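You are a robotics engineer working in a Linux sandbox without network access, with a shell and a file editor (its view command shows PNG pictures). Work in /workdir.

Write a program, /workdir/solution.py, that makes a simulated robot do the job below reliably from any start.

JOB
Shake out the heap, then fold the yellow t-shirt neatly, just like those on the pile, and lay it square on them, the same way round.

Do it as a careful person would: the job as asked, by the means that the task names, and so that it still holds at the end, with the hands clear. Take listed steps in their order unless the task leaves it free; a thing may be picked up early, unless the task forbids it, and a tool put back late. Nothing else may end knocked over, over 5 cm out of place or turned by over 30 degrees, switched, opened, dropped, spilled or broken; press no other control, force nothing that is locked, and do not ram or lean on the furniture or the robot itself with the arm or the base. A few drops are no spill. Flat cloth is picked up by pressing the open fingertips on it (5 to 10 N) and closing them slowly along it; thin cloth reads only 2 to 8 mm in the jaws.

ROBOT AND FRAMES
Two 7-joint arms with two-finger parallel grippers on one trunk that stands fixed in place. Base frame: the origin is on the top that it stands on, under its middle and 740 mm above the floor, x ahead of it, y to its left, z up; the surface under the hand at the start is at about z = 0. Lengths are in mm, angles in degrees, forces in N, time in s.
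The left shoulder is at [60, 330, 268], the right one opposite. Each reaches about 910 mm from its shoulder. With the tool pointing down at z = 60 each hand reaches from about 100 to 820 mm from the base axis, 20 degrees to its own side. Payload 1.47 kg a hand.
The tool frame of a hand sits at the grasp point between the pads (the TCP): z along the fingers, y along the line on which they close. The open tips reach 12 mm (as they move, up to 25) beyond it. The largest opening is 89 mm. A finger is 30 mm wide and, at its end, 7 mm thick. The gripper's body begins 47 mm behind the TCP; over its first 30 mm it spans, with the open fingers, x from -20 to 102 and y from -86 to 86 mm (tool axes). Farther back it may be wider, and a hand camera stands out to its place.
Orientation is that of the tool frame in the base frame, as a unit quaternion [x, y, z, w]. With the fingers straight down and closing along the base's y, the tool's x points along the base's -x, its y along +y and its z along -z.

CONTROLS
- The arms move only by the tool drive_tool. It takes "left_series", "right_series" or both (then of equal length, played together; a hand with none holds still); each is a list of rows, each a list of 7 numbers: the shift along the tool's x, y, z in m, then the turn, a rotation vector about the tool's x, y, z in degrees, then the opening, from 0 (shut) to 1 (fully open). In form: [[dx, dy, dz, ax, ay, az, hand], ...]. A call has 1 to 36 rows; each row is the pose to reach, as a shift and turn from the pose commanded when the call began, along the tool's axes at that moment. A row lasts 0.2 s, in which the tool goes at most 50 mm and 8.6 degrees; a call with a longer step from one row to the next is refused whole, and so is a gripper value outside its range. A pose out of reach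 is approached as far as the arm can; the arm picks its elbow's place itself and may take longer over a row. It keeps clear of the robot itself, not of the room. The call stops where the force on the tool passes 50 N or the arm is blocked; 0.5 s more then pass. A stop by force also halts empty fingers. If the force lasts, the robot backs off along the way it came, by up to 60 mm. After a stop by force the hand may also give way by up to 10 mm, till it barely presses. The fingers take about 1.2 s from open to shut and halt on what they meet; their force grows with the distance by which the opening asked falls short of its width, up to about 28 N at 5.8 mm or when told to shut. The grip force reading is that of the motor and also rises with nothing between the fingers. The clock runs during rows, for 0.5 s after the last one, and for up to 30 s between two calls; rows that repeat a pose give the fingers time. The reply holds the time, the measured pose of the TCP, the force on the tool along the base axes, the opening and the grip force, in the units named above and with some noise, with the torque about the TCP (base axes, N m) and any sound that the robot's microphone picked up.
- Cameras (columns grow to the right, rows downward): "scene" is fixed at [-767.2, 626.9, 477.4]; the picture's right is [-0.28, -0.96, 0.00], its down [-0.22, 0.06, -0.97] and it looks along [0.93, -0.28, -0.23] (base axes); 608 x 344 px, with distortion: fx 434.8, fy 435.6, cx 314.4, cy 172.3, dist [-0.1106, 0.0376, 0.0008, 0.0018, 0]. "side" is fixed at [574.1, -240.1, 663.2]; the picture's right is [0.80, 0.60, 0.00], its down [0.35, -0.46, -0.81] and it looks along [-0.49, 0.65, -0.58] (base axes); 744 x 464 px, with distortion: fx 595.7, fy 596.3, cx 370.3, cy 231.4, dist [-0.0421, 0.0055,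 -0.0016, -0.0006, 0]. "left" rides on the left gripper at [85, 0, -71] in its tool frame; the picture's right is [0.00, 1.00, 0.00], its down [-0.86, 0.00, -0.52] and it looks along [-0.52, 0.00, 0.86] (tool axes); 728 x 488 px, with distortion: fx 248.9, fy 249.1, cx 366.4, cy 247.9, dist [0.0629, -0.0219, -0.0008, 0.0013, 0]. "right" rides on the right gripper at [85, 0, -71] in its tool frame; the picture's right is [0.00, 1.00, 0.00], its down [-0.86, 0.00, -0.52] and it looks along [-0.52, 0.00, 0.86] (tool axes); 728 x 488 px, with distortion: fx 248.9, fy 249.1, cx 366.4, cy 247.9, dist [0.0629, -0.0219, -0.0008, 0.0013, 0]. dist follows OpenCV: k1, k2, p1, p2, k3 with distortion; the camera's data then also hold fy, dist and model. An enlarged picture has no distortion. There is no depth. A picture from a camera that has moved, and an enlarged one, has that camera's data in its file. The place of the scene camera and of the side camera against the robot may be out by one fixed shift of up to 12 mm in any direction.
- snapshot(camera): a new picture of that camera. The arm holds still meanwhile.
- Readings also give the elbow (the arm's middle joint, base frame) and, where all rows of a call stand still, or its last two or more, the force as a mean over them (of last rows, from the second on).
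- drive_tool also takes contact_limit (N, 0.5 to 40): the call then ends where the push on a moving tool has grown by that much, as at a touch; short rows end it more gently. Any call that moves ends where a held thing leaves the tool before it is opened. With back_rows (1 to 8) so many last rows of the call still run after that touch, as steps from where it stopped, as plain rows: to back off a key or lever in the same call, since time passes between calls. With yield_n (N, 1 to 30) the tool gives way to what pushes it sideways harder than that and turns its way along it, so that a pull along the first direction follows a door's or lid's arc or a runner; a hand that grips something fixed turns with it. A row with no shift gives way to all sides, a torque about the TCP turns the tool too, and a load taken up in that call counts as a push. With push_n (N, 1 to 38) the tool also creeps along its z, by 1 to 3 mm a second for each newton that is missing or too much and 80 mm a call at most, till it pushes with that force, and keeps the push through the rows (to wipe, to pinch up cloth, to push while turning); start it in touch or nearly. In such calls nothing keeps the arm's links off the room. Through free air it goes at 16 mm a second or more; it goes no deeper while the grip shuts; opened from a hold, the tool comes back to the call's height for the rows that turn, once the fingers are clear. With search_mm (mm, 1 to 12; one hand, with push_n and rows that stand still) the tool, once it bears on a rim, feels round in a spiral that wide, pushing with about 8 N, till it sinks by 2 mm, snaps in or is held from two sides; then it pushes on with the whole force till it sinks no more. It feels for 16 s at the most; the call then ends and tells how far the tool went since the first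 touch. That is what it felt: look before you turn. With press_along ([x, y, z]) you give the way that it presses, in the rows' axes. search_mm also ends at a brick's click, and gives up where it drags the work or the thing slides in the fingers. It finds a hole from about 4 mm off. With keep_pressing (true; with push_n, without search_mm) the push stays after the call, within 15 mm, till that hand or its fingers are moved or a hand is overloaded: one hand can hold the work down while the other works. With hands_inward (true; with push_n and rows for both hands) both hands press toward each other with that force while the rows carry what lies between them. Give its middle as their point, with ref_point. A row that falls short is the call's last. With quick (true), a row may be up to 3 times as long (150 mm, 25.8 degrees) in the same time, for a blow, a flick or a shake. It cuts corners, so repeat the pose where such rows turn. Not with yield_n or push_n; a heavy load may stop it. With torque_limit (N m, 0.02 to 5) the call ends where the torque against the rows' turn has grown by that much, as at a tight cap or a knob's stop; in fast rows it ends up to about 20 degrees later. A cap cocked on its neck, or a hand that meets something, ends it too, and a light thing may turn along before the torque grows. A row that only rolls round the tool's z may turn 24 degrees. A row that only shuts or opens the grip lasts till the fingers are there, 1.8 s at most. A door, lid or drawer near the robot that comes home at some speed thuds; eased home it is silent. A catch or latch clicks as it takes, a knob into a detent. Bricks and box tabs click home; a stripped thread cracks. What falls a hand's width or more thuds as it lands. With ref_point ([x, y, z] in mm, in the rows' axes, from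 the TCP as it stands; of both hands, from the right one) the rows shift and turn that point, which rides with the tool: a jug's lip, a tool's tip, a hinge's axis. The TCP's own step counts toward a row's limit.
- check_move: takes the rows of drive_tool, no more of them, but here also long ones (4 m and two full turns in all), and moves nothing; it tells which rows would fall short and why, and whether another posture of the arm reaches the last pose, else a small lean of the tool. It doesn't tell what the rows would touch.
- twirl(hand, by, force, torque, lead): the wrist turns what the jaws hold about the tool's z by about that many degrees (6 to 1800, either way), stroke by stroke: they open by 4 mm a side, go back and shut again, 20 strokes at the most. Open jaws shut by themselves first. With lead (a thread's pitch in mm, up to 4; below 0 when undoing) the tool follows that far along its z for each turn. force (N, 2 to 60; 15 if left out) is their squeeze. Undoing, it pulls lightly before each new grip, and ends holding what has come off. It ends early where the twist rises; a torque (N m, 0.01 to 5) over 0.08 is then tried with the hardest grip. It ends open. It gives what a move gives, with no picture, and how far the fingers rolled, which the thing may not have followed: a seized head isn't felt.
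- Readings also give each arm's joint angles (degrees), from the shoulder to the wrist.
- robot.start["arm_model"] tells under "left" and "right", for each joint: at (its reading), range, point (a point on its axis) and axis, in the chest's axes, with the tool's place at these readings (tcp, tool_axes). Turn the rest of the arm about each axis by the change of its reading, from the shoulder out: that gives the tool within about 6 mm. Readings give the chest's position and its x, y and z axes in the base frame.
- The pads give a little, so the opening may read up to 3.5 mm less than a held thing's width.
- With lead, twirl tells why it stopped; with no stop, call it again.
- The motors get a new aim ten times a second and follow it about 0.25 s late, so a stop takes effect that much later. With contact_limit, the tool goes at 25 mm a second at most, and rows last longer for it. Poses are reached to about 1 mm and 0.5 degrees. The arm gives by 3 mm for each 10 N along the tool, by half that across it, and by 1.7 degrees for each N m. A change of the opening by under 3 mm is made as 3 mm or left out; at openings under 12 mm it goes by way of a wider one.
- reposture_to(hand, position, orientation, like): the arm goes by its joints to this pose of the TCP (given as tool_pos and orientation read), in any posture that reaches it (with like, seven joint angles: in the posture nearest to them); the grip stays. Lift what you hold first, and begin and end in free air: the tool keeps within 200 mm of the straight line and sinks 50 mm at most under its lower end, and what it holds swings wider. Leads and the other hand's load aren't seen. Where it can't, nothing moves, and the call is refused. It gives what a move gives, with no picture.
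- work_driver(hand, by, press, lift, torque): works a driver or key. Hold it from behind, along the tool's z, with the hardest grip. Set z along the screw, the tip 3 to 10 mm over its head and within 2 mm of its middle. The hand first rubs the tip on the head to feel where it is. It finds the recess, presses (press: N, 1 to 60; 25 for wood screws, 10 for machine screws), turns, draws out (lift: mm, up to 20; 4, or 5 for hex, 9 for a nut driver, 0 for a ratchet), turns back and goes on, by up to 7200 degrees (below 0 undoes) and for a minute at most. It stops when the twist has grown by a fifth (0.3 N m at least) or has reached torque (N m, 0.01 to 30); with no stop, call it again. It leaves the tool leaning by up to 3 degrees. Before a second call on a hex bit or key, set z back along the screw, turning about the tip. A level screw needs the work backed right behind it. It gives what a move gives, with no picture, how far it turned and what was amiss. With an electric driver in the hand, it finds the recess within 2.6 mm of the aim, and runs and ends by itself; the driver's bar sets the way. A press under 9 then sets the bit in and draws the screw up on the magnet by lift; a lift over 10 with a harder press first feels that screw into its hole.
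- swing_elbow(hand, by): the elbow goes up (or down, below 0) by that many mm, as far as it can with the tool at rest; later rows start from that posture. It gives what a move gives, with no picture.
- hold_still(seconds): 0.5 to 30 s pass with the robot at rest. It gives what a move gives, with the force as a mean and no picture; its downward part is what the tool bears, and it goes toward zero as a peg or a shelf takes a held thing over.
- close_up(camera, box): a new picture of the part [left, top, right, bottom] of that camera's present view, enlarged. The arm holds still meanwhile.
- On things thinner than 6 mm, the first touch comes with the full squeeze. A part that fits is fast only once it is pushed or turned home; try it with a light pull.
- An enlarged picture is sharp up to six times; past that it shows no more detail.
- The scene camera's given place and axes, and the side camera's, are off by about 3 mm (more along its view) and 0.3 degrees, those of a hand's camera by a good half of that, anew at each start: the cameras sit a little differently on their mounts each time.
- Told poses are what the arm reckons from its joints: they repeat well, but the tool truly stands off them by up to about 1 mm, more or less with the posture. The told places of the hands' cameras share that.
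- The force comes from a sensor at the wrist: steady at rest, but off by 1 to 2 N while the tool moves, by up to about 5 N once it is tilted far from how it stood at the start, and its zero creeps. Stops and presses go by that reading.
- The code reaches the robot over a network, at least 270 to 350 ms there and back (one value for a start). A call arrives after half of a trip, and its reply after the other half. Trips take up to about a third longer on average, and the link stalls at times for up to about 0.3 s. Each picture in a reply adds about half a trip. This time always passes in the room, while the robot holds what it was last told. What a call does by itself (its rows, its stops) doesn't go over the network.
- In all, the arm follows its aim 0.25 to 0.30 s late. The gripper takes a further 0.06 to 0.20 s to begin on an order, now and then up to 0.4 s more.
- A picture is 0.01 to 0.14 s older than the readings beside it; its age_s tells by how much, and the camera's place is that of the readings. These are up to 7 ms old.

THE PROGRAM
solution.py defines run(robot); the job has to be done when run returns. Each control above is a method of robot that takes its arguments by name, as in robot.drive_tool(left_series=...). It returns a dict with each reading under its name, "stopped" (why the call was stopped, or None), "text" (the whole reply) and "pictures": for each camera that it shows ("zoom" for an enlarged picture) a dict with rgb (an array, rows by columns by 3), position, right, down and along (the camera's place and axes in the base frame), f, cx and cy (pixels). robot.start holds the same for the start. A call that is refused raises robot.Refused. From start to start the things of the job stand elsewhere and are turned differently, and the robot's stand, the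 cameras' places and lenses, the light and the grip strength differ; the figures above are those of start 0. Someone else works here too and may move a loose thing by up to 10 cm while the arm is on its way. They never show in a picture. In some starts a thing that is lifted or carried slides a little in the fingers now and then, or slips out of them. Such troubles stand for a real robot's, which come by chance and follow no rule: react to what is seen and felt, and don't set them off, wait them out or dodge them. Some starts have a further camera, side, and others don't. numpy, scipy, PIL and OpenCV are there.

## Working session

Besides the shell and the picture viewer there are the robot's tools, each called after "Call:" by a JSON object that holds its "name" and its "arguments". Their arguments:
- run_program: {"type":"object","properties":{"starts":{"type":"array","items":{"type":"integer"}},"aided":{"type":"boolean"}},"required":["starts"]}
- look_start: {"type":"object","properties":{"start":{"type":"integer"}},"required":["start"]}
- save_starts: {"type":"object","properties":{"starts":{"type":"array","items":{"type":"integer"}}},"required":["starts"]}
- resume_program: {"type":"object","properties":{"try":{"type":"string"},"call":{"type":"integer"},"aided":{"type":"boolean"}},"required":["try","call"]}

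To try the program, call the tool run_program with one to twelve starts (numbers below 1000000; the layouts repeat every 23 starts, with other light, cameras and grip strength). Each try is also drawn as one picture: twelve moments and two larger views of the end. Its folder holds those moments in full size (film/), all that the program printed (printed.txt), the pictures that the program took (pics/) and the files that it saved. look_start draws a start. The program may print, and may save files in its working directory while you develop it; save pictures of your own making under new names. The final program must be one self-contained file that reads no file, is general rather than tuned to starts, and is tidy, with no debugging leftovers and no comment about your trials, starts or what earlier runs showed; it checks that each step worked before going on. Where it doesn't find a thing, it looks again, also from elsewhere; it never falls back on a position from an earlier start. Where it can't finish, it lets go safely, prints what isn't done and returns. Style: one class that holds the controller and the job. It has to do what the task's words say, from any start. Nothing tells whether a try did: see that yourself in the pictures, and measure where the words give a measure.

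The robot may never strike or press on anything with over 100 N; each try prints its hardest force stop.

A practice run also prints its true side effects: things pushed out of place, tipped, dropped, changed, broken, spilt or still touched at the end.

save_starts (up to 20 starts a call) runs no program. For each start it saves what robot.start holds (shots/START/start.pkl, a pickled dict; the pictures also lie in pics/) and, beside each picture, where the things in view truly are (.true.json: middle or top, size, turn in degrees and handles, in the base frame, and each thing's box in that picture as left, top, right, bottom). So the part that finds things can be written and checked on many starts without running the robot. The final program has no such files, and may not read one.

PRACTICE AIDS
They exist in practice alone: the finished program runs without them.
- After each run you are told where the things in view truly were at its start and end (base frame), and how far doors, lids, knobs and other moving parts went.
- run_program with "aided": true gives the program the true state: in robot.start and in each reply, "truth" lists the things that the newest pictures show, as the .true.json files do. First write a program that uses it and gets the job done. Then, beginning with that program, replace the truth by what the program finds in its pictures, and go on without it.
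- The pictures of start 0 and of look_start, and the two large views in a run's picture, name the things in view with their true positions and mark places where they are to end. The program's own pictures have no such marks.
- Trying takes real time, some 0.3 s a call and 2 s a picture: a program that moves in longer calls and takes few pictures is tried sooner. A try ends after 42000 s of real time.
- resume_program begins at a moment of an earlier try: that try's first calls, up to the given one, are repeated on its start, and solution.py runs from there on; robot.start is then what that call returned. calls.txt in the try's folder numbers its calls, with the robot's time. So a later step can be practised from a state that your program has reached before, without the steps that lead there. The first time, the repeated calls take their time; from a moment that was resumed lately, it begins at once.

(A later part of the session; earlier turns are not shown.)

View /workdir/viz/a.jpg

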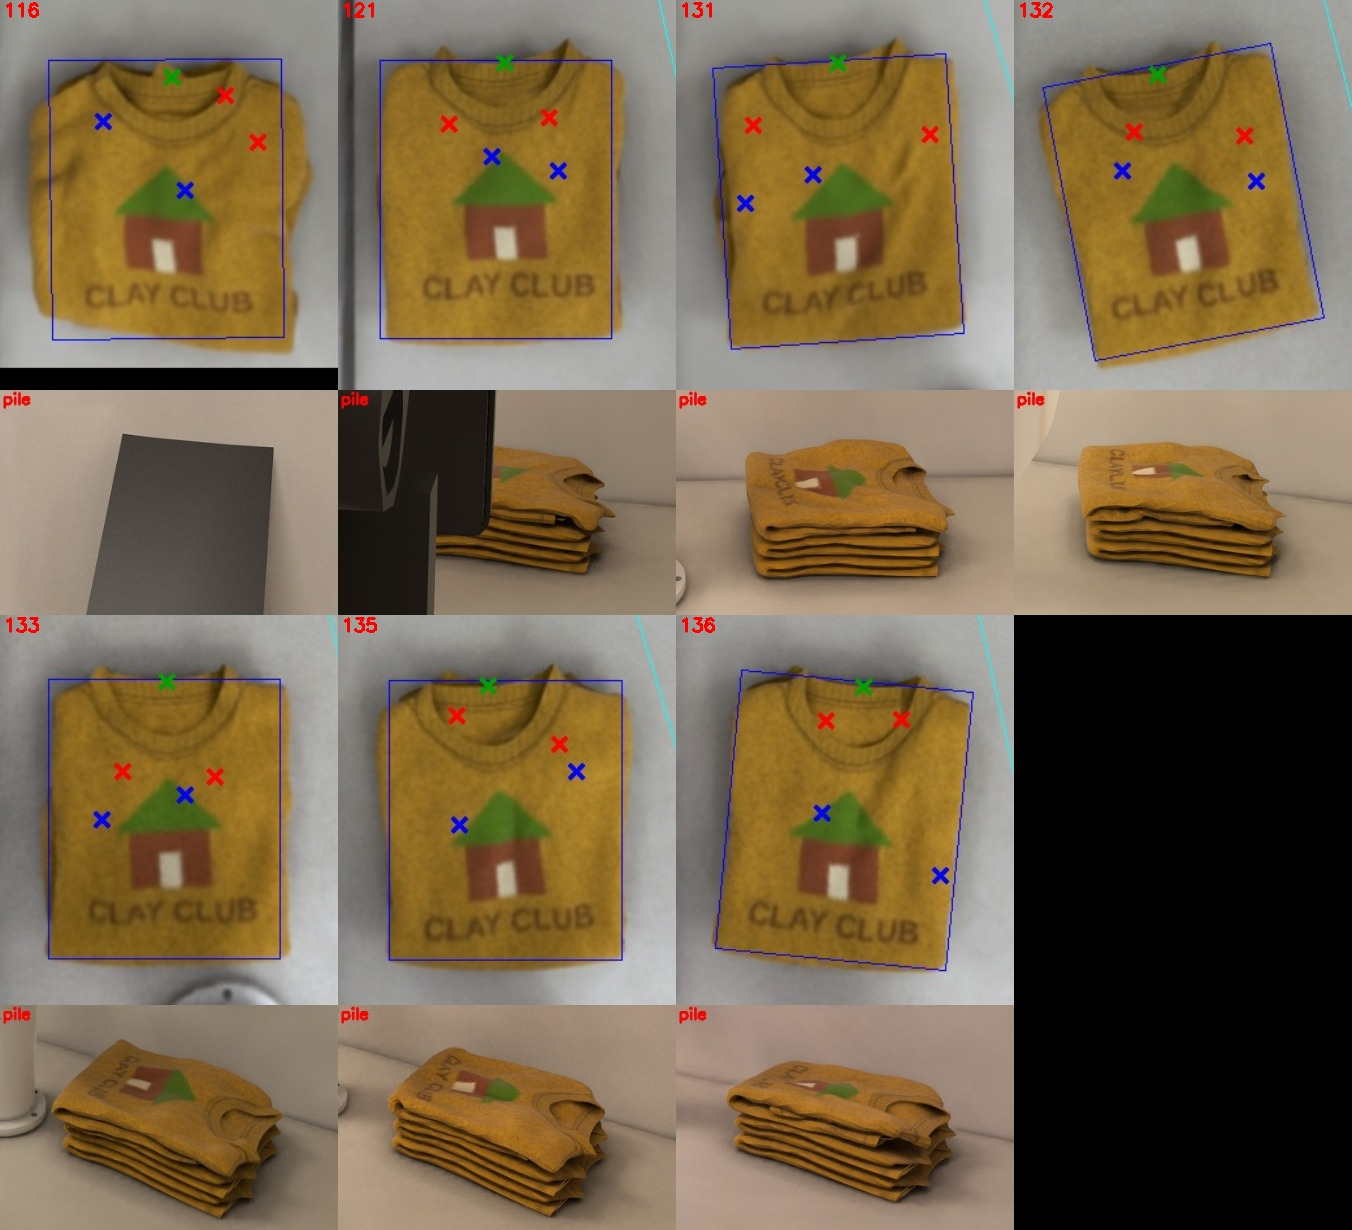

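```bash
cd /workdir; wc -l src/core.py; sed -n 1,330p src/core.py
```

```text
1293 src/core.py
"""Shake out a t-shirt, fold it like those on the pile and lay it on them.

Lengths are in mm, angles in degrees. A frame is (x, y, heading) on the table, with u along
the heading and v to its left. A box is (frame, half sizes, height). A hand is placed by its
fingertips, by the heading of its camera's side and by its lean: the way and the angle by
which the fingers tip from straight down.
"""
import contextlib
import itertools
import time
from types import SimpleNamespace

import cv2
import numpy as np
from scipy.ndimage import binary_dilation, gaussian_filter1d, map_coordinates
from scipy.signal import find_peaks
from scipy.spatial.transform import Rotation

LEFT, RIGHT = HANDS = "left", "right"
SIDE = {LEFT: 1, RIGHT: -1}
OTHER = {LEFT: RIGHT, RIGHT: LEFT}

# The robot.
SHOULDER = {hand: np.array([60.0, 330.0 * SIDE[hand], 268.0]) for hand in HANDS}
UPPER_ARM, FOREARM, WRIST_OFFSET, WRIST_TO_TIP, TCP_TO_TIP = 298.0, 351.0, 76.0, 270.0, 23.0
FULL_OPENING = 89.0
EMPTY_OPENING = 0.8
PINCH_OPENING = 42.0
FINGER_ROOM, COLUMN_ROOM = 42.0, 92.0
PARK = {LEFT: (340, 370, 330), RIGHT: (350, -300, 300)}
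# Spheres that cover a hand: x, y, z from the fingertips, radius, and y per mm of opening.
HAND_SPHERES = np.array([
    (0, 5, -18, 16, 0.5), (0, -5, -18, 16, -0.5), (0, 24, -70, 20, 0.5), (0, -24, -70, 20, -0.5),
    (84, 0, -88, 28, 0), (-52, 0, -122, 28, 0), (-52, 0, -150, 28, 0), (0, 0, -100, 40, 0),
    (0, 0, -145, 42, 0), (0, 0, -190, 50, 0), (0, 0, -235, 55, 0), (0, 0, -280, 55, 0)])
FINGERS, HAND_PARTS = 2, len(HAND_SPHERES)
RADII = np.r_[HAND_SPHERES[:, 3], 60, 55, 55, 70, 115, 115, 60, 60, 65, 65, 65]
ELBOW = HAND_PARTS + 5
ARM_MARGINS = np.where(np.arange(len(RADII)) < HAND_PARTS, 12, 28)
LEANS = np.array([lean for lean in itertools.product(range(-65, 66, 5), repeat=2)
                  if np.hypot(*lean) <= 66], float)
# Headings of a camera's side against the ridge of cloth between the hands, the best first.
RIDGE_TURNS = 0, -45, 45, -90, 90, -20, 20, -70, 70

# A t-shirt, roughly; the folds go by what is measured.
SHIRT_LENGTH, HEM_WIDTH, HEM_TO_PRINT = 415.0, 315.0, 290.0
# How far the hem is drawn along while the collar end is lifted for the last fold.
HEM_DRAG = 152.0
# No further shake is begun after this many seconds.
PATIENCE = 36000

# Top views have one pixel to the mm: column and row are x and y from this corner.
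MAP_CORNER, MAP_SIZE = np.array([0, -400]), (820, 1250)


def heading(angle):
    return np.array([np.cos(np.radians(angle)), np.sin(np.radians(angle))])


def bearing(vector):
    return float(np.degrees(np.arctan2(vector[1], vector[0])))


def wrap(angle):
    return (angle + 180) % 360 - 180


def ridge_heading(left, right):
    return 80 + wrap(bearing(left - right) - 80)


def length(vectors):
    return np.linalg.norm(vectors, axis=-1)


def to_base(frame, points):
    return frame[:2] + np.asarray(points) @ [heading(frame[2]), heading(frame[2] + 90)]


def to_frame(frame, points):
    return (np.asarray(points) - frame[:2]) @ np.c_[heading(frame[2]), heading(frame[2] + 90)]


def spot(frame, u, v, z):
    return np.append(to_base(frame, (u, v)), z)


def box_gap(box, points):
    """Distance of 3D points from a box that stands on the table; below zero inside it."""
    frame, half, height = box
    beyond = np.concatenate([np.abs(to_frame(frame, points[..., :2])) - half,
                             points[..., 2:] - height], axis=-1)
    return length(np.maximum(beyond, 0)) + np.minimum(beyond.max(axis=-1), 0)


def tool_rotation(lean, camera):
    tipping = np.asarray(lean, float) @ [[0, -1, 0], [1, 0, 0]]
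    upright = Rotation.from_euler("xz", [180, camera], degrees=True)
    return Rotation.from_rotvec(tipping, degrees=True) * upright


class ShirtFolder:
    class Setback(Exception):
        """A step did not come out as it should."""

    def __init__(self, robot):
        self.robot = robot
        self.state = robot.start
        self.opening = {hand: self.width(hand) for hand in HANDS}
        self.aim = {hand: (np.zeros(2), 0.0) for hand in HANDS}
        self.held = set()
        self.table_end = np.array([np.inf, np.inf])
        self.obstacles = []
        self.pile = self.pile_print = self.site = None
        self.shirt = self.outline = self.shade = self.shirt_print = self.prints = None
        self.last_held, self.missed = [], []
        self.on_pile = False
        self.deadline = time.monotonic() + PATIENCE

    # ---------------------------------------------------------------- arm model

    def width(self, hand):
        return self.state[hand + "_gripper_width"]

    def pose(self, hand):
        rotation = Rotation.from_quat(self.state[hand + "_orientation"])
        return self.state[hand + "_tool_pos"] + rotation.apply([0, 0, TCP_TO_TIP]), rotation

    def tip(self, hand):
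        return self.pose(hand)[0]

    def lean(self, hand):
        along = self.pose(hand)[1].apply([0, 0, 1])
        return bearing((-along[2], length(along[:2]))) * heading(bearing(along))

    def spheres(self, hand, tip, rotation, opening=None):
        """Centres of the spheres round hand and arm (elbow up), and the wrist's distance."""
        axes = rotation.as_matrix().reshape(-1, 3, 3)
        opening = self.opening[hand] if opening is None else opening
        local = HAND_SPHERES[:, :3] + np.outer(HAND_SPHERES[:, 4] * opening, [0, 1, 0])
        parts = np.reshape(tip, (-1, 1, 3)) + np.einsum("nij,kj->nki", axes, local)
        along = axes[:, :, 2]
        flange = tip - WRIST_TO_TIP * along - SHOULDER[hand]
        radial = flange * [1, 1, 0] / length(flange[:, :2])[:, None]
        outward = radial - along * (radial * along).sum(axis=1, keepdims=True)
        wrist = flange - WRIST_OFFSET * outward / length(outward)[:, None]
        reach = length(wrist)[:, None]
        upward = (wrist * radial).sum(axis=1, keepdims=True) * [0, 0, 1] - wrist[:, 2:] * radial
        share = np.clip((UPPER_ARM**2 - FOREARM**2 + reach**2) / (2 * reach), -UPPER_ARM, UPPER_ARM)
        elbow = (share * wrist + np.sqrt(UPPER_ARM**2 - share**2) * upward) / reach
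        arm = [wrist + part * (elbow - wrist) for part in (0, 0.25, 0.5, 0.75, 1)]
        # The arm picks its elbow's place itself, farthest out when the fingers tip inward.
        inward = -SIDE[hand] * np.cross(radial, along)[:, 2]
        stray = 12 + length(elbow[:, :2]) / 4 + 250 * np.maximum(inward - 0.4, 0)
        stray += 550 * np.maximum(inward, 0) * np.maximum((radial * along).sum(axis=1) - 0.3, 0)
        arm += [elbow + np.outer(stray, [0, SIDE[hand], 0])]
        arm += [elbow * part for part in (0.67, 0.33, 0)]
        arm += [np.broadcast_to([0, 0, drop], elbow.shape) for drop in (-100, -200)]
        return np.concatenate([parts, SHOULDER[hand] + np.stack(arm, axis=1)], axis=1), reach[:, 0]

    def room_gaps(self, centres):
        """How far each sphere is from the walls, the table and the things on it."""
        gaps = (self.table_end + (4, 0) - centres[..., :2]).min(axis=-1)
        gaps[:, FINGERS:] = np.minimum(gaps[:, FINGERS:], centres[:, FINGERS:, 2])
        for box in self.obstacles:
            gaps = np.minimum(gaps, box_gap(box, centres) - 5)
        if self.pile is not None:
            gaps[:, FINGERS:] = np.minimum(gaps, box_gap(self.pile, centres))[:, FINGERS:]
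        gaps[:, :FINGERS] += 6
        return gaps - RADII

    def lack(self, hand, tips, rotations, other, opening=None, spare=0):
        """By how much poses miss their reach and their distance from the room and the robot."""
        centres, reach = self.spheres(hand, tips, rotations, opening)
        own = length(centres[:, FINGERS:HAND_PARTS, None] - centres[:, None, -4:])
        own = (own - RADII[-4:]).min(axis=2) - RADII[FINGERS:HAND_PARTS]
        gaps = self.room_gaps(centres) - spare
        lack = np.maximum(8 - gaps, 0).sum(axis=1) + 3 * np.maximum(4 - gaps[:, :HAND_PARTS], 0).max(axis=1)
        lack += np.maximum(spare + 10 - own, 0).sum(axis=1) / 2
        lack += 2 * np.maximum(reach - 628, 0) + np.maximum(185 - reach, 0)
        if other is not None:
            other = self.spheres(OTHER[hand], *other, opening)[0][0]
            apart = length(centres[:, :-4, None] - other) - RADII - RADII[:-4, None] - spare
            lack += (np.maximum(ARM_MARGINS, ARM_MARGINS[:-4, None]) - apart).max(axis=(1, 2)).clip(0)
        return lack

    def choose_lean(self, hand, goal, other=None, level=False):
        """The lean nearest to the goal's that is in reach and clear of all, and its cost."""
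        tip, wish, camera = goal
        leans = wish + LEANS
        lack = self.lack(hand, tip, tool_rotation(leans, camera), other, PINCH_OPENING if level else None)
        cost = length(LEANS) + 3 * lack + 5 * np.maximum(length(leans) - 70, 0)
        if level:
            cost += 3 * np.abs(LEANS @ heading(camera + 90))
        best = cost.argmin()
        return leans[best], cost[best]

    def plan(self, goals, level=False):
        """Poses for goals {hand: (tip, wished lean, camera)} that suit each other."""
        poses = {hand: self.pose(hand) for hand in HANDS if hand not in goals}
        for hand in list(goals) if len(goals) == 1 else (LEFT, RIGHT, LEFT):
            lean, _ = self.choose_lean(hand, goals[hand], poses.get(OTHER[hand]), level)
            poses[hand] = goals[hand][0], tool_rotation(lean, goals[hand][2])
        return {hand: poses[hand] for hand in goals}

    @staticmethod
    def posture(hand, tip, rotation):
        """Joint angles that reach a pose with the elbow up and the arm in one plane."""
        along = rotation.apply([0, 0, 1])
        flange = tip - WRIST_TO_TIP * along - SHOULDER[hand]
        way = bearing(flange)
        pitch = bearing((-along[2], along[:2] @ heading(way)))
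        wrist = (length(flange[:2]), flange[2]) - WRIST_OFFSET * heading(pitch)
        bend = (wrist @ wrist - UPPER_ARM**2 - FOREARM**2) / (2 * UPPER_ARM * FOREARM)
        bend = np.degrees(np.arccos(np.clip(bend, -1, 1)))
        shoulder = bearing(wrist[::-1]) - bearing((UPPER_ARM, 0) + FOREARM * heading(bend)) - 10
        elbow = bend + 23
        roll = bearing((tool_rotation(pitch * heading(way), way).inv() * rotation).apply([1, 0, 0]))
        side = SIDE[hand]
        angles = -side * way, shoulder, 0, elbow, 0, 180 - pitch - shoulder - elbow, -side * roll
        return [float(angle) for angle in angles]

    # ---------------------------------------------------------------- moving

    def call(self, control, **arguments):
        try:
            reply = getattr(self.robot, control)(**arguments)
        except self.robot.Refused as refusal:
            raise self.Setback(f"{control} was refused: {refusal}") from None
        if "left_tool_pos" in reply:
            self.state = reply
        for hand in sorted(self.held):
            if self.width(hand) < EMPTY_OPENING:
                raise self.Setback(f"the cloth slipped from the {hand} hand")
        return reply

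    def glide(self, stops, pace=45.0, **options):
        """Go straight through stops {hand: (tip, rotation, opening)}; True if a touch ended it."""
        poses = {hand: self.pose(hand) for hand in stops[0]}
        rows = []
        for stop in stops:
            turns = {hand: (poses[hand][1].inv() * stop[hand][1]).as_rotvec() for hand in stop}
            count = max(max(length(stop[hand][0] - poses[hand][0]) / pace,
                            np.degrees(length(turns[hand])) / 8) for hand in stop)
            for part in np.linspace(0, 1, max(int(np.ceil(count)), 1) + 1)[1:]:
                rows.append({hand: (tip + part * (stop[hand][0] - tip),
                                    rotation * Rotation.from_rotvec(part * turns[hand]),
                                    stop[hand][2]) for hand, (tip, rotation) in poses.items()})
            poses = {hand: stop[hand][:2] for hand in stop}
        self.guard(rows)
        for first in range(0, len(rows), 36):
            part = rows[first:first + 36]
            series = {hand + "_series": self.series(hand, part) for hand in poses}
            self.opening.update({hand: part[-1][hand][2] for hand in poses})
            stopped = self.call("drive_tool", **series, **options)["stopped"]
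            if stopped and "contact_limit" in options:
                return True
            if stopped:
                raise self.Setback(stopped)
            for hand in poses:
                if "push_n" not in options and length(self.tip(hand) - part[-1][hand][0]) > 15:
                    raise self.Setback(f"the {hand} hand fell short")
        return False

    def series(self, hand, rows):
        start = np.array(self.state[hand + "_tool_pos"])
        back = self.pose(hand)[1].inv()
        return [[*(back.apply(tip - rotation.apply([0, 0, TCP_TO_TIP]) - start) / 1000).tolist(),
                 *(back * rotation).as_rotvec(degrees=True).tolist(),
                 float(np.clip(opening / FULL_OPENING, 0, 1))]
                for tip, rotation, opening in (row[hand] for row in rows)]

    def guard(self, rows):
        """Refuse rows that would take a hand into the other, a wall, the table or a thing on it."""
        parts = {}
        for hand in HANDS:
            tips, rotations = zip(self.pose(hand), *(row[hand][:2] for row in rows if hand in row))
            centres, _ = self.spheres(hand, np.array(tips), Rotation.concatenate(rotations))
            gaps = self.room_gaps(centres)
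            gaps = np.minimum(gaps[:, :HAND_PARTS].min(axis=1), gaps[:, ELBOW] + 30)
            if gaps.min() < min(gaps[0] - 2, -1):
                raise self.Setback(f"no room for the {hand} arm")
            parts[hand] = centres[:, :HAND_PARTS]
        gaps = length(parts[LEFT][:, :, None] - parts[RIGHT][:, None]) - RADII[:HAND_PARTS]
        gaps = (gaps.min(axis=2) - RADII[:HAND_PARTS]).min(axis=1)
        if gaps.min() < min(gaps[0] - 2, -5):
            raise self.Setback("the hands would meet")

    def goal(self, hand, tip, lean=(0, 0), camera=None):
        camera = self.aim[hand][1] if camera is None else camera
        return np.array(tip, float), np.array(lean, float), float(camera)

    def move(self, *stops, pace=45.0, **options):
        """Go through stops {hand: (tip[, lean[, camera]])}, leaning the hands as they need."""
        last = {hand: (self.tip(hand), self.lean(hand), self.aim[hand][1]) for hand in stops[0]}
        poses = []
        for stop in stops:
            goals = {hand: self.goal(hand, *stop[hand]) for hand in stop}
            count = max(length(np.atleast_1d(b - a)) / step for hand in stop
                        for a, b, step in zip(last[hand], goals[hand], (110, 12, 45)))
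            for part in np.linspace(0, 1, max(int(np.ceil(count)), 1) + 1)[1:]:
                between = {hand: [a + part * (b - a) for a, b in zip(last[hand], goals[hand])]
                           for hand in stop}
                poses.append({hand: (*pose, self.opening[hand])
                              for hand, pose in self.plan(between).items()})
            self.aim.update({hand: goal[1:] for hand, goal in goals.items()})
            last = goals
        return self.glide(poses, pace, **options)

    def nudge(self, *shifts, opening=None, pace=45.0, **options):
        """Go through shifts {hand: vector} from where the hands are, without turning them."""
        stops = [{hand: (self.tip(hand) + vector, self.pose(hand)[1],
                         self.opening[hand] if opening is None else opening)
                  for hand, vector in shift.items()} for shift in shifts]
        return self.glide(stops, pace, **options)

    def travel(self, goals):
        """Take empty hands through free air to goals, which also straightens their arms."""
        for hand, (tip, rotation) in self.plan(goals).items():
            now, turned = self.pose(hand)
            if length(tip - now) < 3 and (turned.inv() * rotation).magnitude() < 0.03:
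                continue
            self.call("reposture_to", hand=hand, orientation=rotation.as_quat().tolist(),
                      position=(tip - rotation.apply([0, 0, TCP_TO_TIP])).tolist(),
                      like=self.posture(hand, tip, rotation))
            self.aim[hand] = goals[hand][1:]
            if length(self.tip(hand) - tip) > 15:
                raise self.Setback(f"the {hand} hand fell short")

    def park(self, hand):
```

```bash
cd /workdir; sed -n 330,700p src/core.py
```

```text
    def park(self, hand):
        self.travel({hand: self.goal(hand, PARK[hand], camera=0)})

    @staticmethod
    def out_front(hand, point, height):
        """A place at that height, as far ahead of the point as keeps the elbow from swinging wide."""
        x, y = point[:2] - SHOULDER[hand][:2]
        return np.append(SHOULDER[hand][:2] + (max(x, np.sqrt(max(280**2 - y**2, 0))), y), height)

    def free_air(self, points, height):
        """Places near points {hand: point} where the hands can turn as they like."""
        shift = np.minimum(self.table_end - (190, 160) - np.max([*points.values()], axis=0)[:2], 0)
        return {hand: self.out_front(hand, point[:2] + shift, height) for hand, point in points.items()}

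    @staticmethod
    def within_reach(stop, reach):
        """A stop for both hands, shifted to the right till it lies that near the right shoulder."""
        x, y, z = stop[RIGHT][0] - SHOULDER[RIGHT]
        shift = 0, min(np.sqrt(reach**2 - x**2 - z**2) - y, 0), 0
        return {hand: (tip + shift, *rest) for hand, (tip, *rest) in stop.items()}

    def back_off(self, hand):
        """Shift a hand a little toward where it has the most room."""
        tip, rotation = self.pose(hand)
        shifts = np.array(list(itertools.product((0, 50, -50), (0, 50, -50), (50, 0))))
        lack = self.lack(hand, tip + shifts, Rotation.concatenate([rotation] * len(shifts)),
                         self.pose(OTHER[hand]), spare=40)
        self.nudge({hand: shifts[lack.argmin()]}, contact_limit=15)

    # ---------------------------------------------------------------- handling cloth

    def beside_things(self, point):
        """The point, moved if need be so that open fingers fit beside what stands on the table."""
        for frame, half, height in self.obstacles + [self.pile]:
            place = to_frame(frame, point[:2])
            away = place - np.clip(place, -half, half)
            if height > point[2] + 20 and 0 < length(away) < FINGER_ROOM:
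                point = spot(frame, *(place + away * (FINGER_ROOM / length(away) - 1)), point[2])
        return point

    def choose_grips(self, wishes):
        """Goals for wishes {hand: (point, camera headings[, lean])} that leave the hands at ease."""
        grips, other = {}, None
        for hand in sorted(wishes, reverse=True):
            point, cameras, lean = (*wishes[hand], (0, 0))[:3]
            outward = bearing(point[:2] - SHOULDER[hand][:2])
            goals = [self.goal(hand, self.beside_things(point), lean, camera) for camera in cameras
                     if abs(camera - outward) < 160]
            if not goals:
                raise self.Setback(f"the {hand} hand cannot turn that far")
            leans, costs = zip(*(self.choose_lean(hand, goal, other, level=True) for goal in goals))
            best = np.argmin([cost + abs(goal[2] - cameras[0]) / 8 for cost, goal in zip(costs, goals)])
            grips[hand], other = goals[best], (point, tool_rotation(leans[best], goals[best][2]))
        return {hand: grips[hand] for hand in wishes}

    def resting(self, goals, opening):
        """A stop at goals for which the lowest corner of the open fingertips is at their height."""
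        self.opening.update({hand: opening for hand in goals})
        return {hand: (tip + (0, 0, np.abs(rotation.as_matrix()[2, :2]) @ (12, opening / 2 + 5)),
                       rotation, opening)
                for hand, (tip, rotation) in self.plan(goals, level=True).items()}

    @staticmethod
    def raised(stop, height):
        return {hand: (tip + (0, 0, height), *rest) for hand, (tip, *rest) in stop.items()}

    def approach(self, goals, opening):
        """Bring empty hands to a place above their goals."""
        starts = self.free_air({hand: goal[0] for hand, goal in goals.items()}, 190)
        self.travel({hand: (starts[hand], *goal[1:]) for hand, goal in goals.items()})
        self.opening.update({hand: opening for hand in goals})
        self.move({hand: (goal[0] + (0, 0, 95), *goal[1:]) for hand, goal in goals.items()})

    def into_cloth(self, point):
        """The way from a point at the shirt's edge into the shirt."""
        offsets = self.pixels(self.shirt) - point[:2]
        return np.append(heading(bearing(offsets[length(offsets) < 45].sum(axis=0))), 0)

    def pinch(self, grips, opening=40.0, slide=None, heaped=False):
        """Press the open fingertips on the cloth at grips {hand: goal} and close them on it."""
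        grips = {hand: grips[hand] for hand in HANDS if hand in grips}
        self.missed += [goal[0][:2] for goal in grips.values()]
        self.approach(grips, opening)
        for retry in range(3):
            stop = self.raised(self.resting(grips, opening), 7)
            if self.glide([stop], pace=30, contact_limit=6) and not heaped:
                if any(self.tip(hand)[2] > stop[hand][0][2] + 18 for hand in grips):
                    raise self.Setback("a hand met something on its way down")
            shut = [{}, {}]
            for hand, goal in grips.items():
                tip, rotation = self.pose(hand)
                closing = heading(goal[2] + 90)
                shift = closing * (closing @ slide[hand] if slide else 0)
                sink = opening / 2 * abs(rotation.as_matrix()[2, 1]) if retry else 0
                shut[0][hand] = tip, rotation, opening
                shut[1][hand] = tip + np.append(shift, -sink), rotation, 0
            self.glide(shut, push_n=8)
            self.held.update(hand for hand in grips if self.width(hand) >= EMPTY_OPENING)
            grips = {hand: (self.beside_things(point + 7 * self.into_cloth(point)), *aim)
                     for hand, (point, *aim) in grips.items() if hand not in self.held}
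            if not grips:
                return
            opening += 10
            self.nudge({hand: (0, 0, 20) for hand in grips})
            self.nudge({hand: (0, 0, 0) for hand in grips}, opening=opening)
        raise self.Setback("the fingers closed on nothing")

    def pat(self, frame, points, height=0.0):
        """Press lumps flat with the left fingertips at points (u, v), as deep as felt at the first."""
        goals = [{LEFT: self.goal(LEFT, spot(frame, u, v, height), camera=frame[2])} for u, v in points]
        self.approach(goals[0], 30)
        stops = [self.resting(goal, 30) for goal in goals]
        self.glide([self.raised(stops[0], 30)])
        self.glide(stops[:1], contact_limit=7)
        self.nudge({LEFT: (0, 0, 0)}, {LEFT: (0, 0, 0)}, push_n=7)
        floor = self.tip(LEFT)[2] - stops[0][LEFT][0][2]
        self.note("floor", z=floor)
        self.glide([self.raised(stop, floor + up) for stop in stops for up in (36, 0, 0, 36, 36)][3:])
        self.rise([LEFT])

    def release(self, ways=None, opening=22.0):
        """Let the cloth go, slip the fingers off it along ways {hand: 2D} and rise."""
        hands = sorted(self.held)
        self.held.clear()
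        self.missed.clear()
        ways = {hand: np.append(ways[hand] if ways else (0, 0), 0) for hand in hands}
        self.nudge({hand: (0, 0, 0) for hand in hands}, opening=opening)
        try:
            self.move(*({hand: (self.tip(hand) + off * ways[hand] + (0, 0, up), self.aim[hand][0])
                         for hand in hands} for off, up in ((18, 14), (22, 45))), pace=20)
            self.rise(hands)
        except self.Setback as setback:
            self.recover(setback)

    def lifted(self, height):
        return {hand: (self.out_front(hand, self.tip(hand), max(self.tip(hand)[2], height)),)
                for hand in sorted(self.held)}

    def hoist(self, stop):
        """Stops that lift what both hands hold up to that stop, turning it about its middle."""
        start, end = (np.r_[(left + right)[:2] / 2, ridge_heading(left, right), length(left - right) / 2]
                      for left, right in ([self.tip(hand) for hand in HANDS],
                                          [stop[hand][0] for hand in HANDS]))
        room = self.table_end[0] - 130 - max(self.tip(hand)[0] for hand in HANDS)
        start[0] += np.clip(room, 0, self.out_front(LEFT, self.tip(LEFT), 0)[0] - self.tip(LEFT)[0]) / 2
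        for part in (0, 0.25, 0.5, 0.75):
            ridge = start + part * (end - start)
            z = 70 + part**0.7 * (stop[LEFT][0][2] - 70)
            yield {hand: (spot(ridge[:3], side * ridge[3], 0, z), (0, 0),
                          (1 - part) * self.aim[hand][1] + part * stop[hand][2])
                   for hand, side in SIDE.items()}
        yield stop

    def rise(self, hands):
        """Take empty hands up and away from the walls, the right one first."""
        self.move({hand: (self.out_front(hand, self.tip(hand), min(self.tip(hand)[2] + 70, 500)),
                          self.lean(hand) / 2) for hand in hands})
        for hand in sorted(hands, reverse=True):
            self.opening[hand] = FULL_OPENING
            self.move({hand: (self.free_air({hand: self.tip(hand)}, max(self.tip(hand)[2], 190))[hand],)})
            if hand == RIGHT:
                self.park(RIGHT)

    def shake(self):
        beats = [{hand: (0, 0, z) for hand in sorted(self.held)} for z in (-70, -70, 0, 0) * 2]
        self.nudge(*beats, pace=140, quick=True)

    def stretch(self, most):
        """Draw the hands apart until the cloth is taut or spans the most; return its span."""
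        across = self.tip(LEFT) - self.tip(RIGHT)
        span = length(across)
        if span > most - 8:
            return span
        shift = {hand: SIDE[hand] * across / span * (most - span) / 2 for hand in HANDS}
        taut = self.nudge(shift, pace=3, contact_limit=2.5)
        return length(self.tip(LEFT) - self.tip(RIGHT)) - 10 * taut

    def set_down(self):
        """Draw what still hangs from a hand out over the site and take both hands away."""
        self.held = {hand for hand in self.held
                     if self.width(hand) >= EMPTY_OPENING and self.tip(hand)[2] > 80}
        carrier = min(self.held, default=None)
        idle = [hand for hand in HANDS if hand != carrier]
        self.held -= set(idle)
        self.nudge({hand: (0, 0, 0) for hand in idle}, opening=30)
        if carrier == RIGHT:
            self.move(self.lifted(150), {RIGHT: (spot(self.site, 60, -180, 480), (0, 0), self.site[2])})
        self.rise(idle)
        if carrier:
            self.park(idle[0])
            aside = -70 * (carrier == RIGHT)
            self.move(self.lifted(150), {carrier: (spot(self.site, 10, aside - 110, 500), (0, 0), self.site[2])})
            self.move({carrier: (spot(self.site, 90, aside - 50, 380),)},
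                      {carrier: (spot(self.site, 370, aside + 10, 20),)})
            self.last_held = [(self.tip(carrier)[:2], 0.4)]
            self.release({carrier: heading(self.site[2])})

    def recover(self, setback):
        """Lay the shirt down and free the hands, backing off from whatever is in their way."""
        print(f"Setback: {setback}.")
        for hand in (RIGHT, LEFT) * 4:
            try:
                return self.set_down()
            except self.Setback as further:
                print(f"Setback: {further}.")
            with contextlib.suppress(self.Setback):
                self.back_off(hand)
        raise self.Setback("the hands could not be freed")

    # ---------------------------------------------------------------- seeing

    def photograph(self, x, y, box=(126, 4, 606, 330)):
        """A picture taken by the left hand from above (x, y)."""
        self.park(RIGHT)
        self.travel({LEFT: self.goal(LEFT, (x - 62, y, 380), (12, 0), 0)})
        if self.width(LEFT) < FULL_OPENING - 5:
            self.nudge({LEFT: (0, 0, 0)}, opening=FULL_OPENING)
        return self.balance(self.call("close_up", camera=LEFT, box=list(box))["pictures"]["zoom"])

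    @staticmethod
    def balance(picture):
        rgb = cv2.GaussianBlur(picture["rgb"].astype(np.float32), (0, 0), 0.8) + 1
        plain = rgb[rgb[..., 2] > 0.7 * rgb[..., 1]]
        picture["balanced"] = rgb / np.median(plain, axis=0)
        return picture

    @staticmethod
    def top_view(picture, height):
        """Colours (the table's being 1) on the level plane at that height; 0 where unseen."""
        lens = [[picture["f"], 0, picture["cx"]], [0, picture["f"], picture["cy"]], [0, 0, 1]]
        axes = np.array([picture["right"], picture["down"], picture["along"]])
        plane = np.c_[np.eye(3)[:, :2], np.append(MAP_CORNER, height) - picture["position"]]
        return cv2.warpPerspective(picture["balanced"], lens @ axes @ plane, MAP_SIZE,
                                   flags=cv2.INTER_LINEAR | cv2.WARP_INVERSE_MAP)

    @staticmethod
    def blobs(mask, least, neck=3):
        """Outlines of the patches of at least that area, parted at narrow necks; largest first."""
        kernel = cv2.getStructuringElement(cv2.MORPH_ELLIPSE, (neck, neck))
        mask = cv2.morphologyEx(mask.astype(np.uint8), cv2.MORPH_OPEN, kernel)
        contours, _ = cv2.findContours(mask, cv2.RETR_EXTERNAL, cv2.CHAIN_APPROX_NONE)
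        return [contour[:, 0] + MAP_CORNER.astype(np.int32)
                for contour in sorted(contours, key=cv2.contourArea, reverse=True)
                if cv2.contourArea(contour) >= least]

    @staticmethod
    def trace(outline):
        """An outline smoothed, anticlockwise and in steps of 1 mm."""
        points = gaussian_filter1d(outline[::-1].astype(float), 1.5, axis=0, mode="wrap")
        way = np.cumsum(length(points - np.roll(points, 1, axis=0)))
        return np.column_stack([np.interp(np.arange(way[-1]), way, values, period=way[-1])
                                for values in points.T])

    @staticmethod
    def sample(image, points):
        return map_coordinates(image, np.moveaxis(points - MAP_CORNER, -1, 0)[::-1], order=1)

    @staticmethod
    def paint(*outlines):
        mask = np.zeros(MAP_SIZE[::-1], np.uint8)
        for outline in outlines:
            cv2.fillPoly(mask, [np.round(outline - MAP_CORNER).astype(np.int32)], 1)
        return mask > 0

    @staticmethod
    def pixels(mask):
        return np.argwhere(mask)[:, ::-1] + MAP_CORNER

    def cloth_mask(self, view):
        red, green, blue = np.moveaxis(view, -1, 0)
        yellow = (blue < 0.52 * green) & (red < 1.75 * green) & (green > 0.08)
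        return self.paint(*self.blobs(yellow, 300))

    def find_prints(self, view):
        """Frames of the house prints in a view, each heading from walls to roof."""
        red, green, _ = np.moveaxis(view, -1, 0)
        cloth = self.cloth_mask(view)
        roofs, walls = ([self.pixels(self.paint(cv2.convexHull(blob)[:, 0])).mean(axis=0)
                         for blob in self.blobs(cloth & ink, 500)]
                        for ink in (red < green, red > 1.56 * green))
        return [np.append((roof + wall) / 2, bearing(roof - wall))
                for roof in roofs for wall in walls if length(roof - wall) < 60]

    def print_near(self, picture, height, point, radius):
        near = [mark for mark in self.find_prints(self.top_view(picture, height))
                if length(mark[:2] - point[:2]) < radius]
        return min(near, key=lambda mark: length(mark[:2] - point[:2]), default=None)

    @staticmethod
    def edge(points, stations, side):
        """The second coordinate of an outline's edge on one side, at values of the first."""
        return side * np.array([(side * points[np.abs(points[:, 0] - station) < 1.5, 1])
                                .max(initial=-1e3) for station in stations])

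    @staticmethod
    def rectangle(outline, way):
        """Frame and half sizes of the tightest rectangle, heading as near as it can that way."""
        angle = cv2.minAreaRect(outline.astype(np.float32))[2]
        frame = np.array([0, 0, way + (angle - way + 45) % 90 - 45])
        points = to_frame(frame, outline)
        low, high = points.min(axis=0), points.max(axis=0)
        return np.append(to_base(frame, (low + high) / 2), frame[2]), (high - low) / 2

    def find_table_end(self, view):
        """The far and the left end of the table, from the dark gap before each wall."""
        hidden = binary_dilation(self.cloth_mask(view) | (view[..., 1] == 0), iterations=7)
        grey = view.mean(axis=2) * ~hidden
        x0, y0 = -MAP_CORNER
        ends = []
        for lines, nearest in ((grey[y0 + 150:y0 + 480, x0 + 600:].T, 600),
                               (grey[y0 + 460:, x0 + 350:x0 + 650], 460)):
            seen = np.flatnonzero((lines > 0).mean(axis=1) > 0.2)
            profile = np.array([np.median(line[line > 0]) for line in lines[seen]])
            troughs, shape = find_peaks(-profile, prominence=0.1, width=1, rel_height=0.2)
            if not len(troughs):
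                raise self.Setback("the table's edges were not found")
            ends.append(nearest + seen[round((shape["left_ips"][0] + shape["right_ips"][0]) / 2)])
        return np.array(ends, float)

    def find_obstacles(self, view):
        """Boxes round the dark things, taken as tall, and the coloured ones, taken as flat."""
        red, green, blue = np.moveaxis(view, -1, 0)
        x, y = self.table_end - 15
        table = self.paint(np.array([(230, -400), (x, -400), (x, y), (230, y)]))
        table &= (green > 0) & ~self.cloth_mask(view)
        dark = self.blobs(table & (view.mean(axis=2) < 0.57), 2500, neck=7)
        shadow = (4, 11)
        boxes = [self.rectangle(blob, 0) for blob in dark]
        tall = [(frame, half - shadow, 78) for frame, half in boxes if half.min() > 42]
        labels = [(frame - (28, 0, 0), np.maximum(half - (0, 22), 1), height)
                  for frame, half, height in tall]
        flat = [(*self.rectangle(blob, 0), 8)
                for blob in self.blobs(table & (blue < 0.7 * red), 8000, neck=21)]
        return tall + labels + flat

    def find_pile(self):
        """Look from place to place for the neat rectangle of cloth with a print on it."""
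        far, left = self.table_end
        for x, y in ((380, left - 330), (480, left - 250), (380, left - 550), (480, left - 450)):
            picture = self.photograph(x, y)
            view = self.top_view(picture, 40)
            for blob in self.blobs(self.cloth_mask(view), 20000, neck=41):
                for mark in self.find_prints(view):
                    frame, half = self.rectangle(blob, mark[2])
                    neat = cv2.contourArea(blob) > 0.82 * 4 * half.prod() and half.max() < 160
                    if neat and length(to_frame(frame, mark[:2])) < 60:
                        return frame
        raise self.Setback("the pile was not found")

    def photograph_pile(self, frame):
        return self.photograph(max(frame[0] + 60, 300), min(frame[1] - 20, self.table_end[1] - 170))

    def measure_pile(self):
        """Height from the parallax of the print between two views, outline from above."""
        frame = self.find_pile()
        pictures = self.photograph(max(frame[0] + 60, 340), frame[1] - 250), self.photograph_pile(frame)
        marks = [self.print_near(picture, 40, frame, 130) for picture in pictures]
        if any(mark is None for mark in marks):
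            raise self.Setback("the print on the pile was not found")
        slopes = [(mark[:2] - picture["position"][:2]) / (40 - picture["position"][2])
                  for mark, picture in zip(marks, pictures)]
        closing, miss = slopes[0] - slopes[1], marks[1][:2] - marks[0][:2]
        height = 40 + closing @ miss / (closing @ closing)
        mark = self.print_near(pictures[1], height, frame, 130)
        if mark is None or not 5 < height < 150 or length(miss - (height - 40) * closing) > 6:
            raise self.Setback("the two views of the pile disagree")
        blob = min(self.blobs(self.cloth_mask(self.top_view(pictures[1], height)), 20000, neck=15),
                   key=lambda blob: length(blob.mean(axis=0) - mark[:2]))
        frame, half = self.rectangle(blob, mark[2])
        if half.max() > 160:
            raise self.Setback("the pile's outline is not clear")
```

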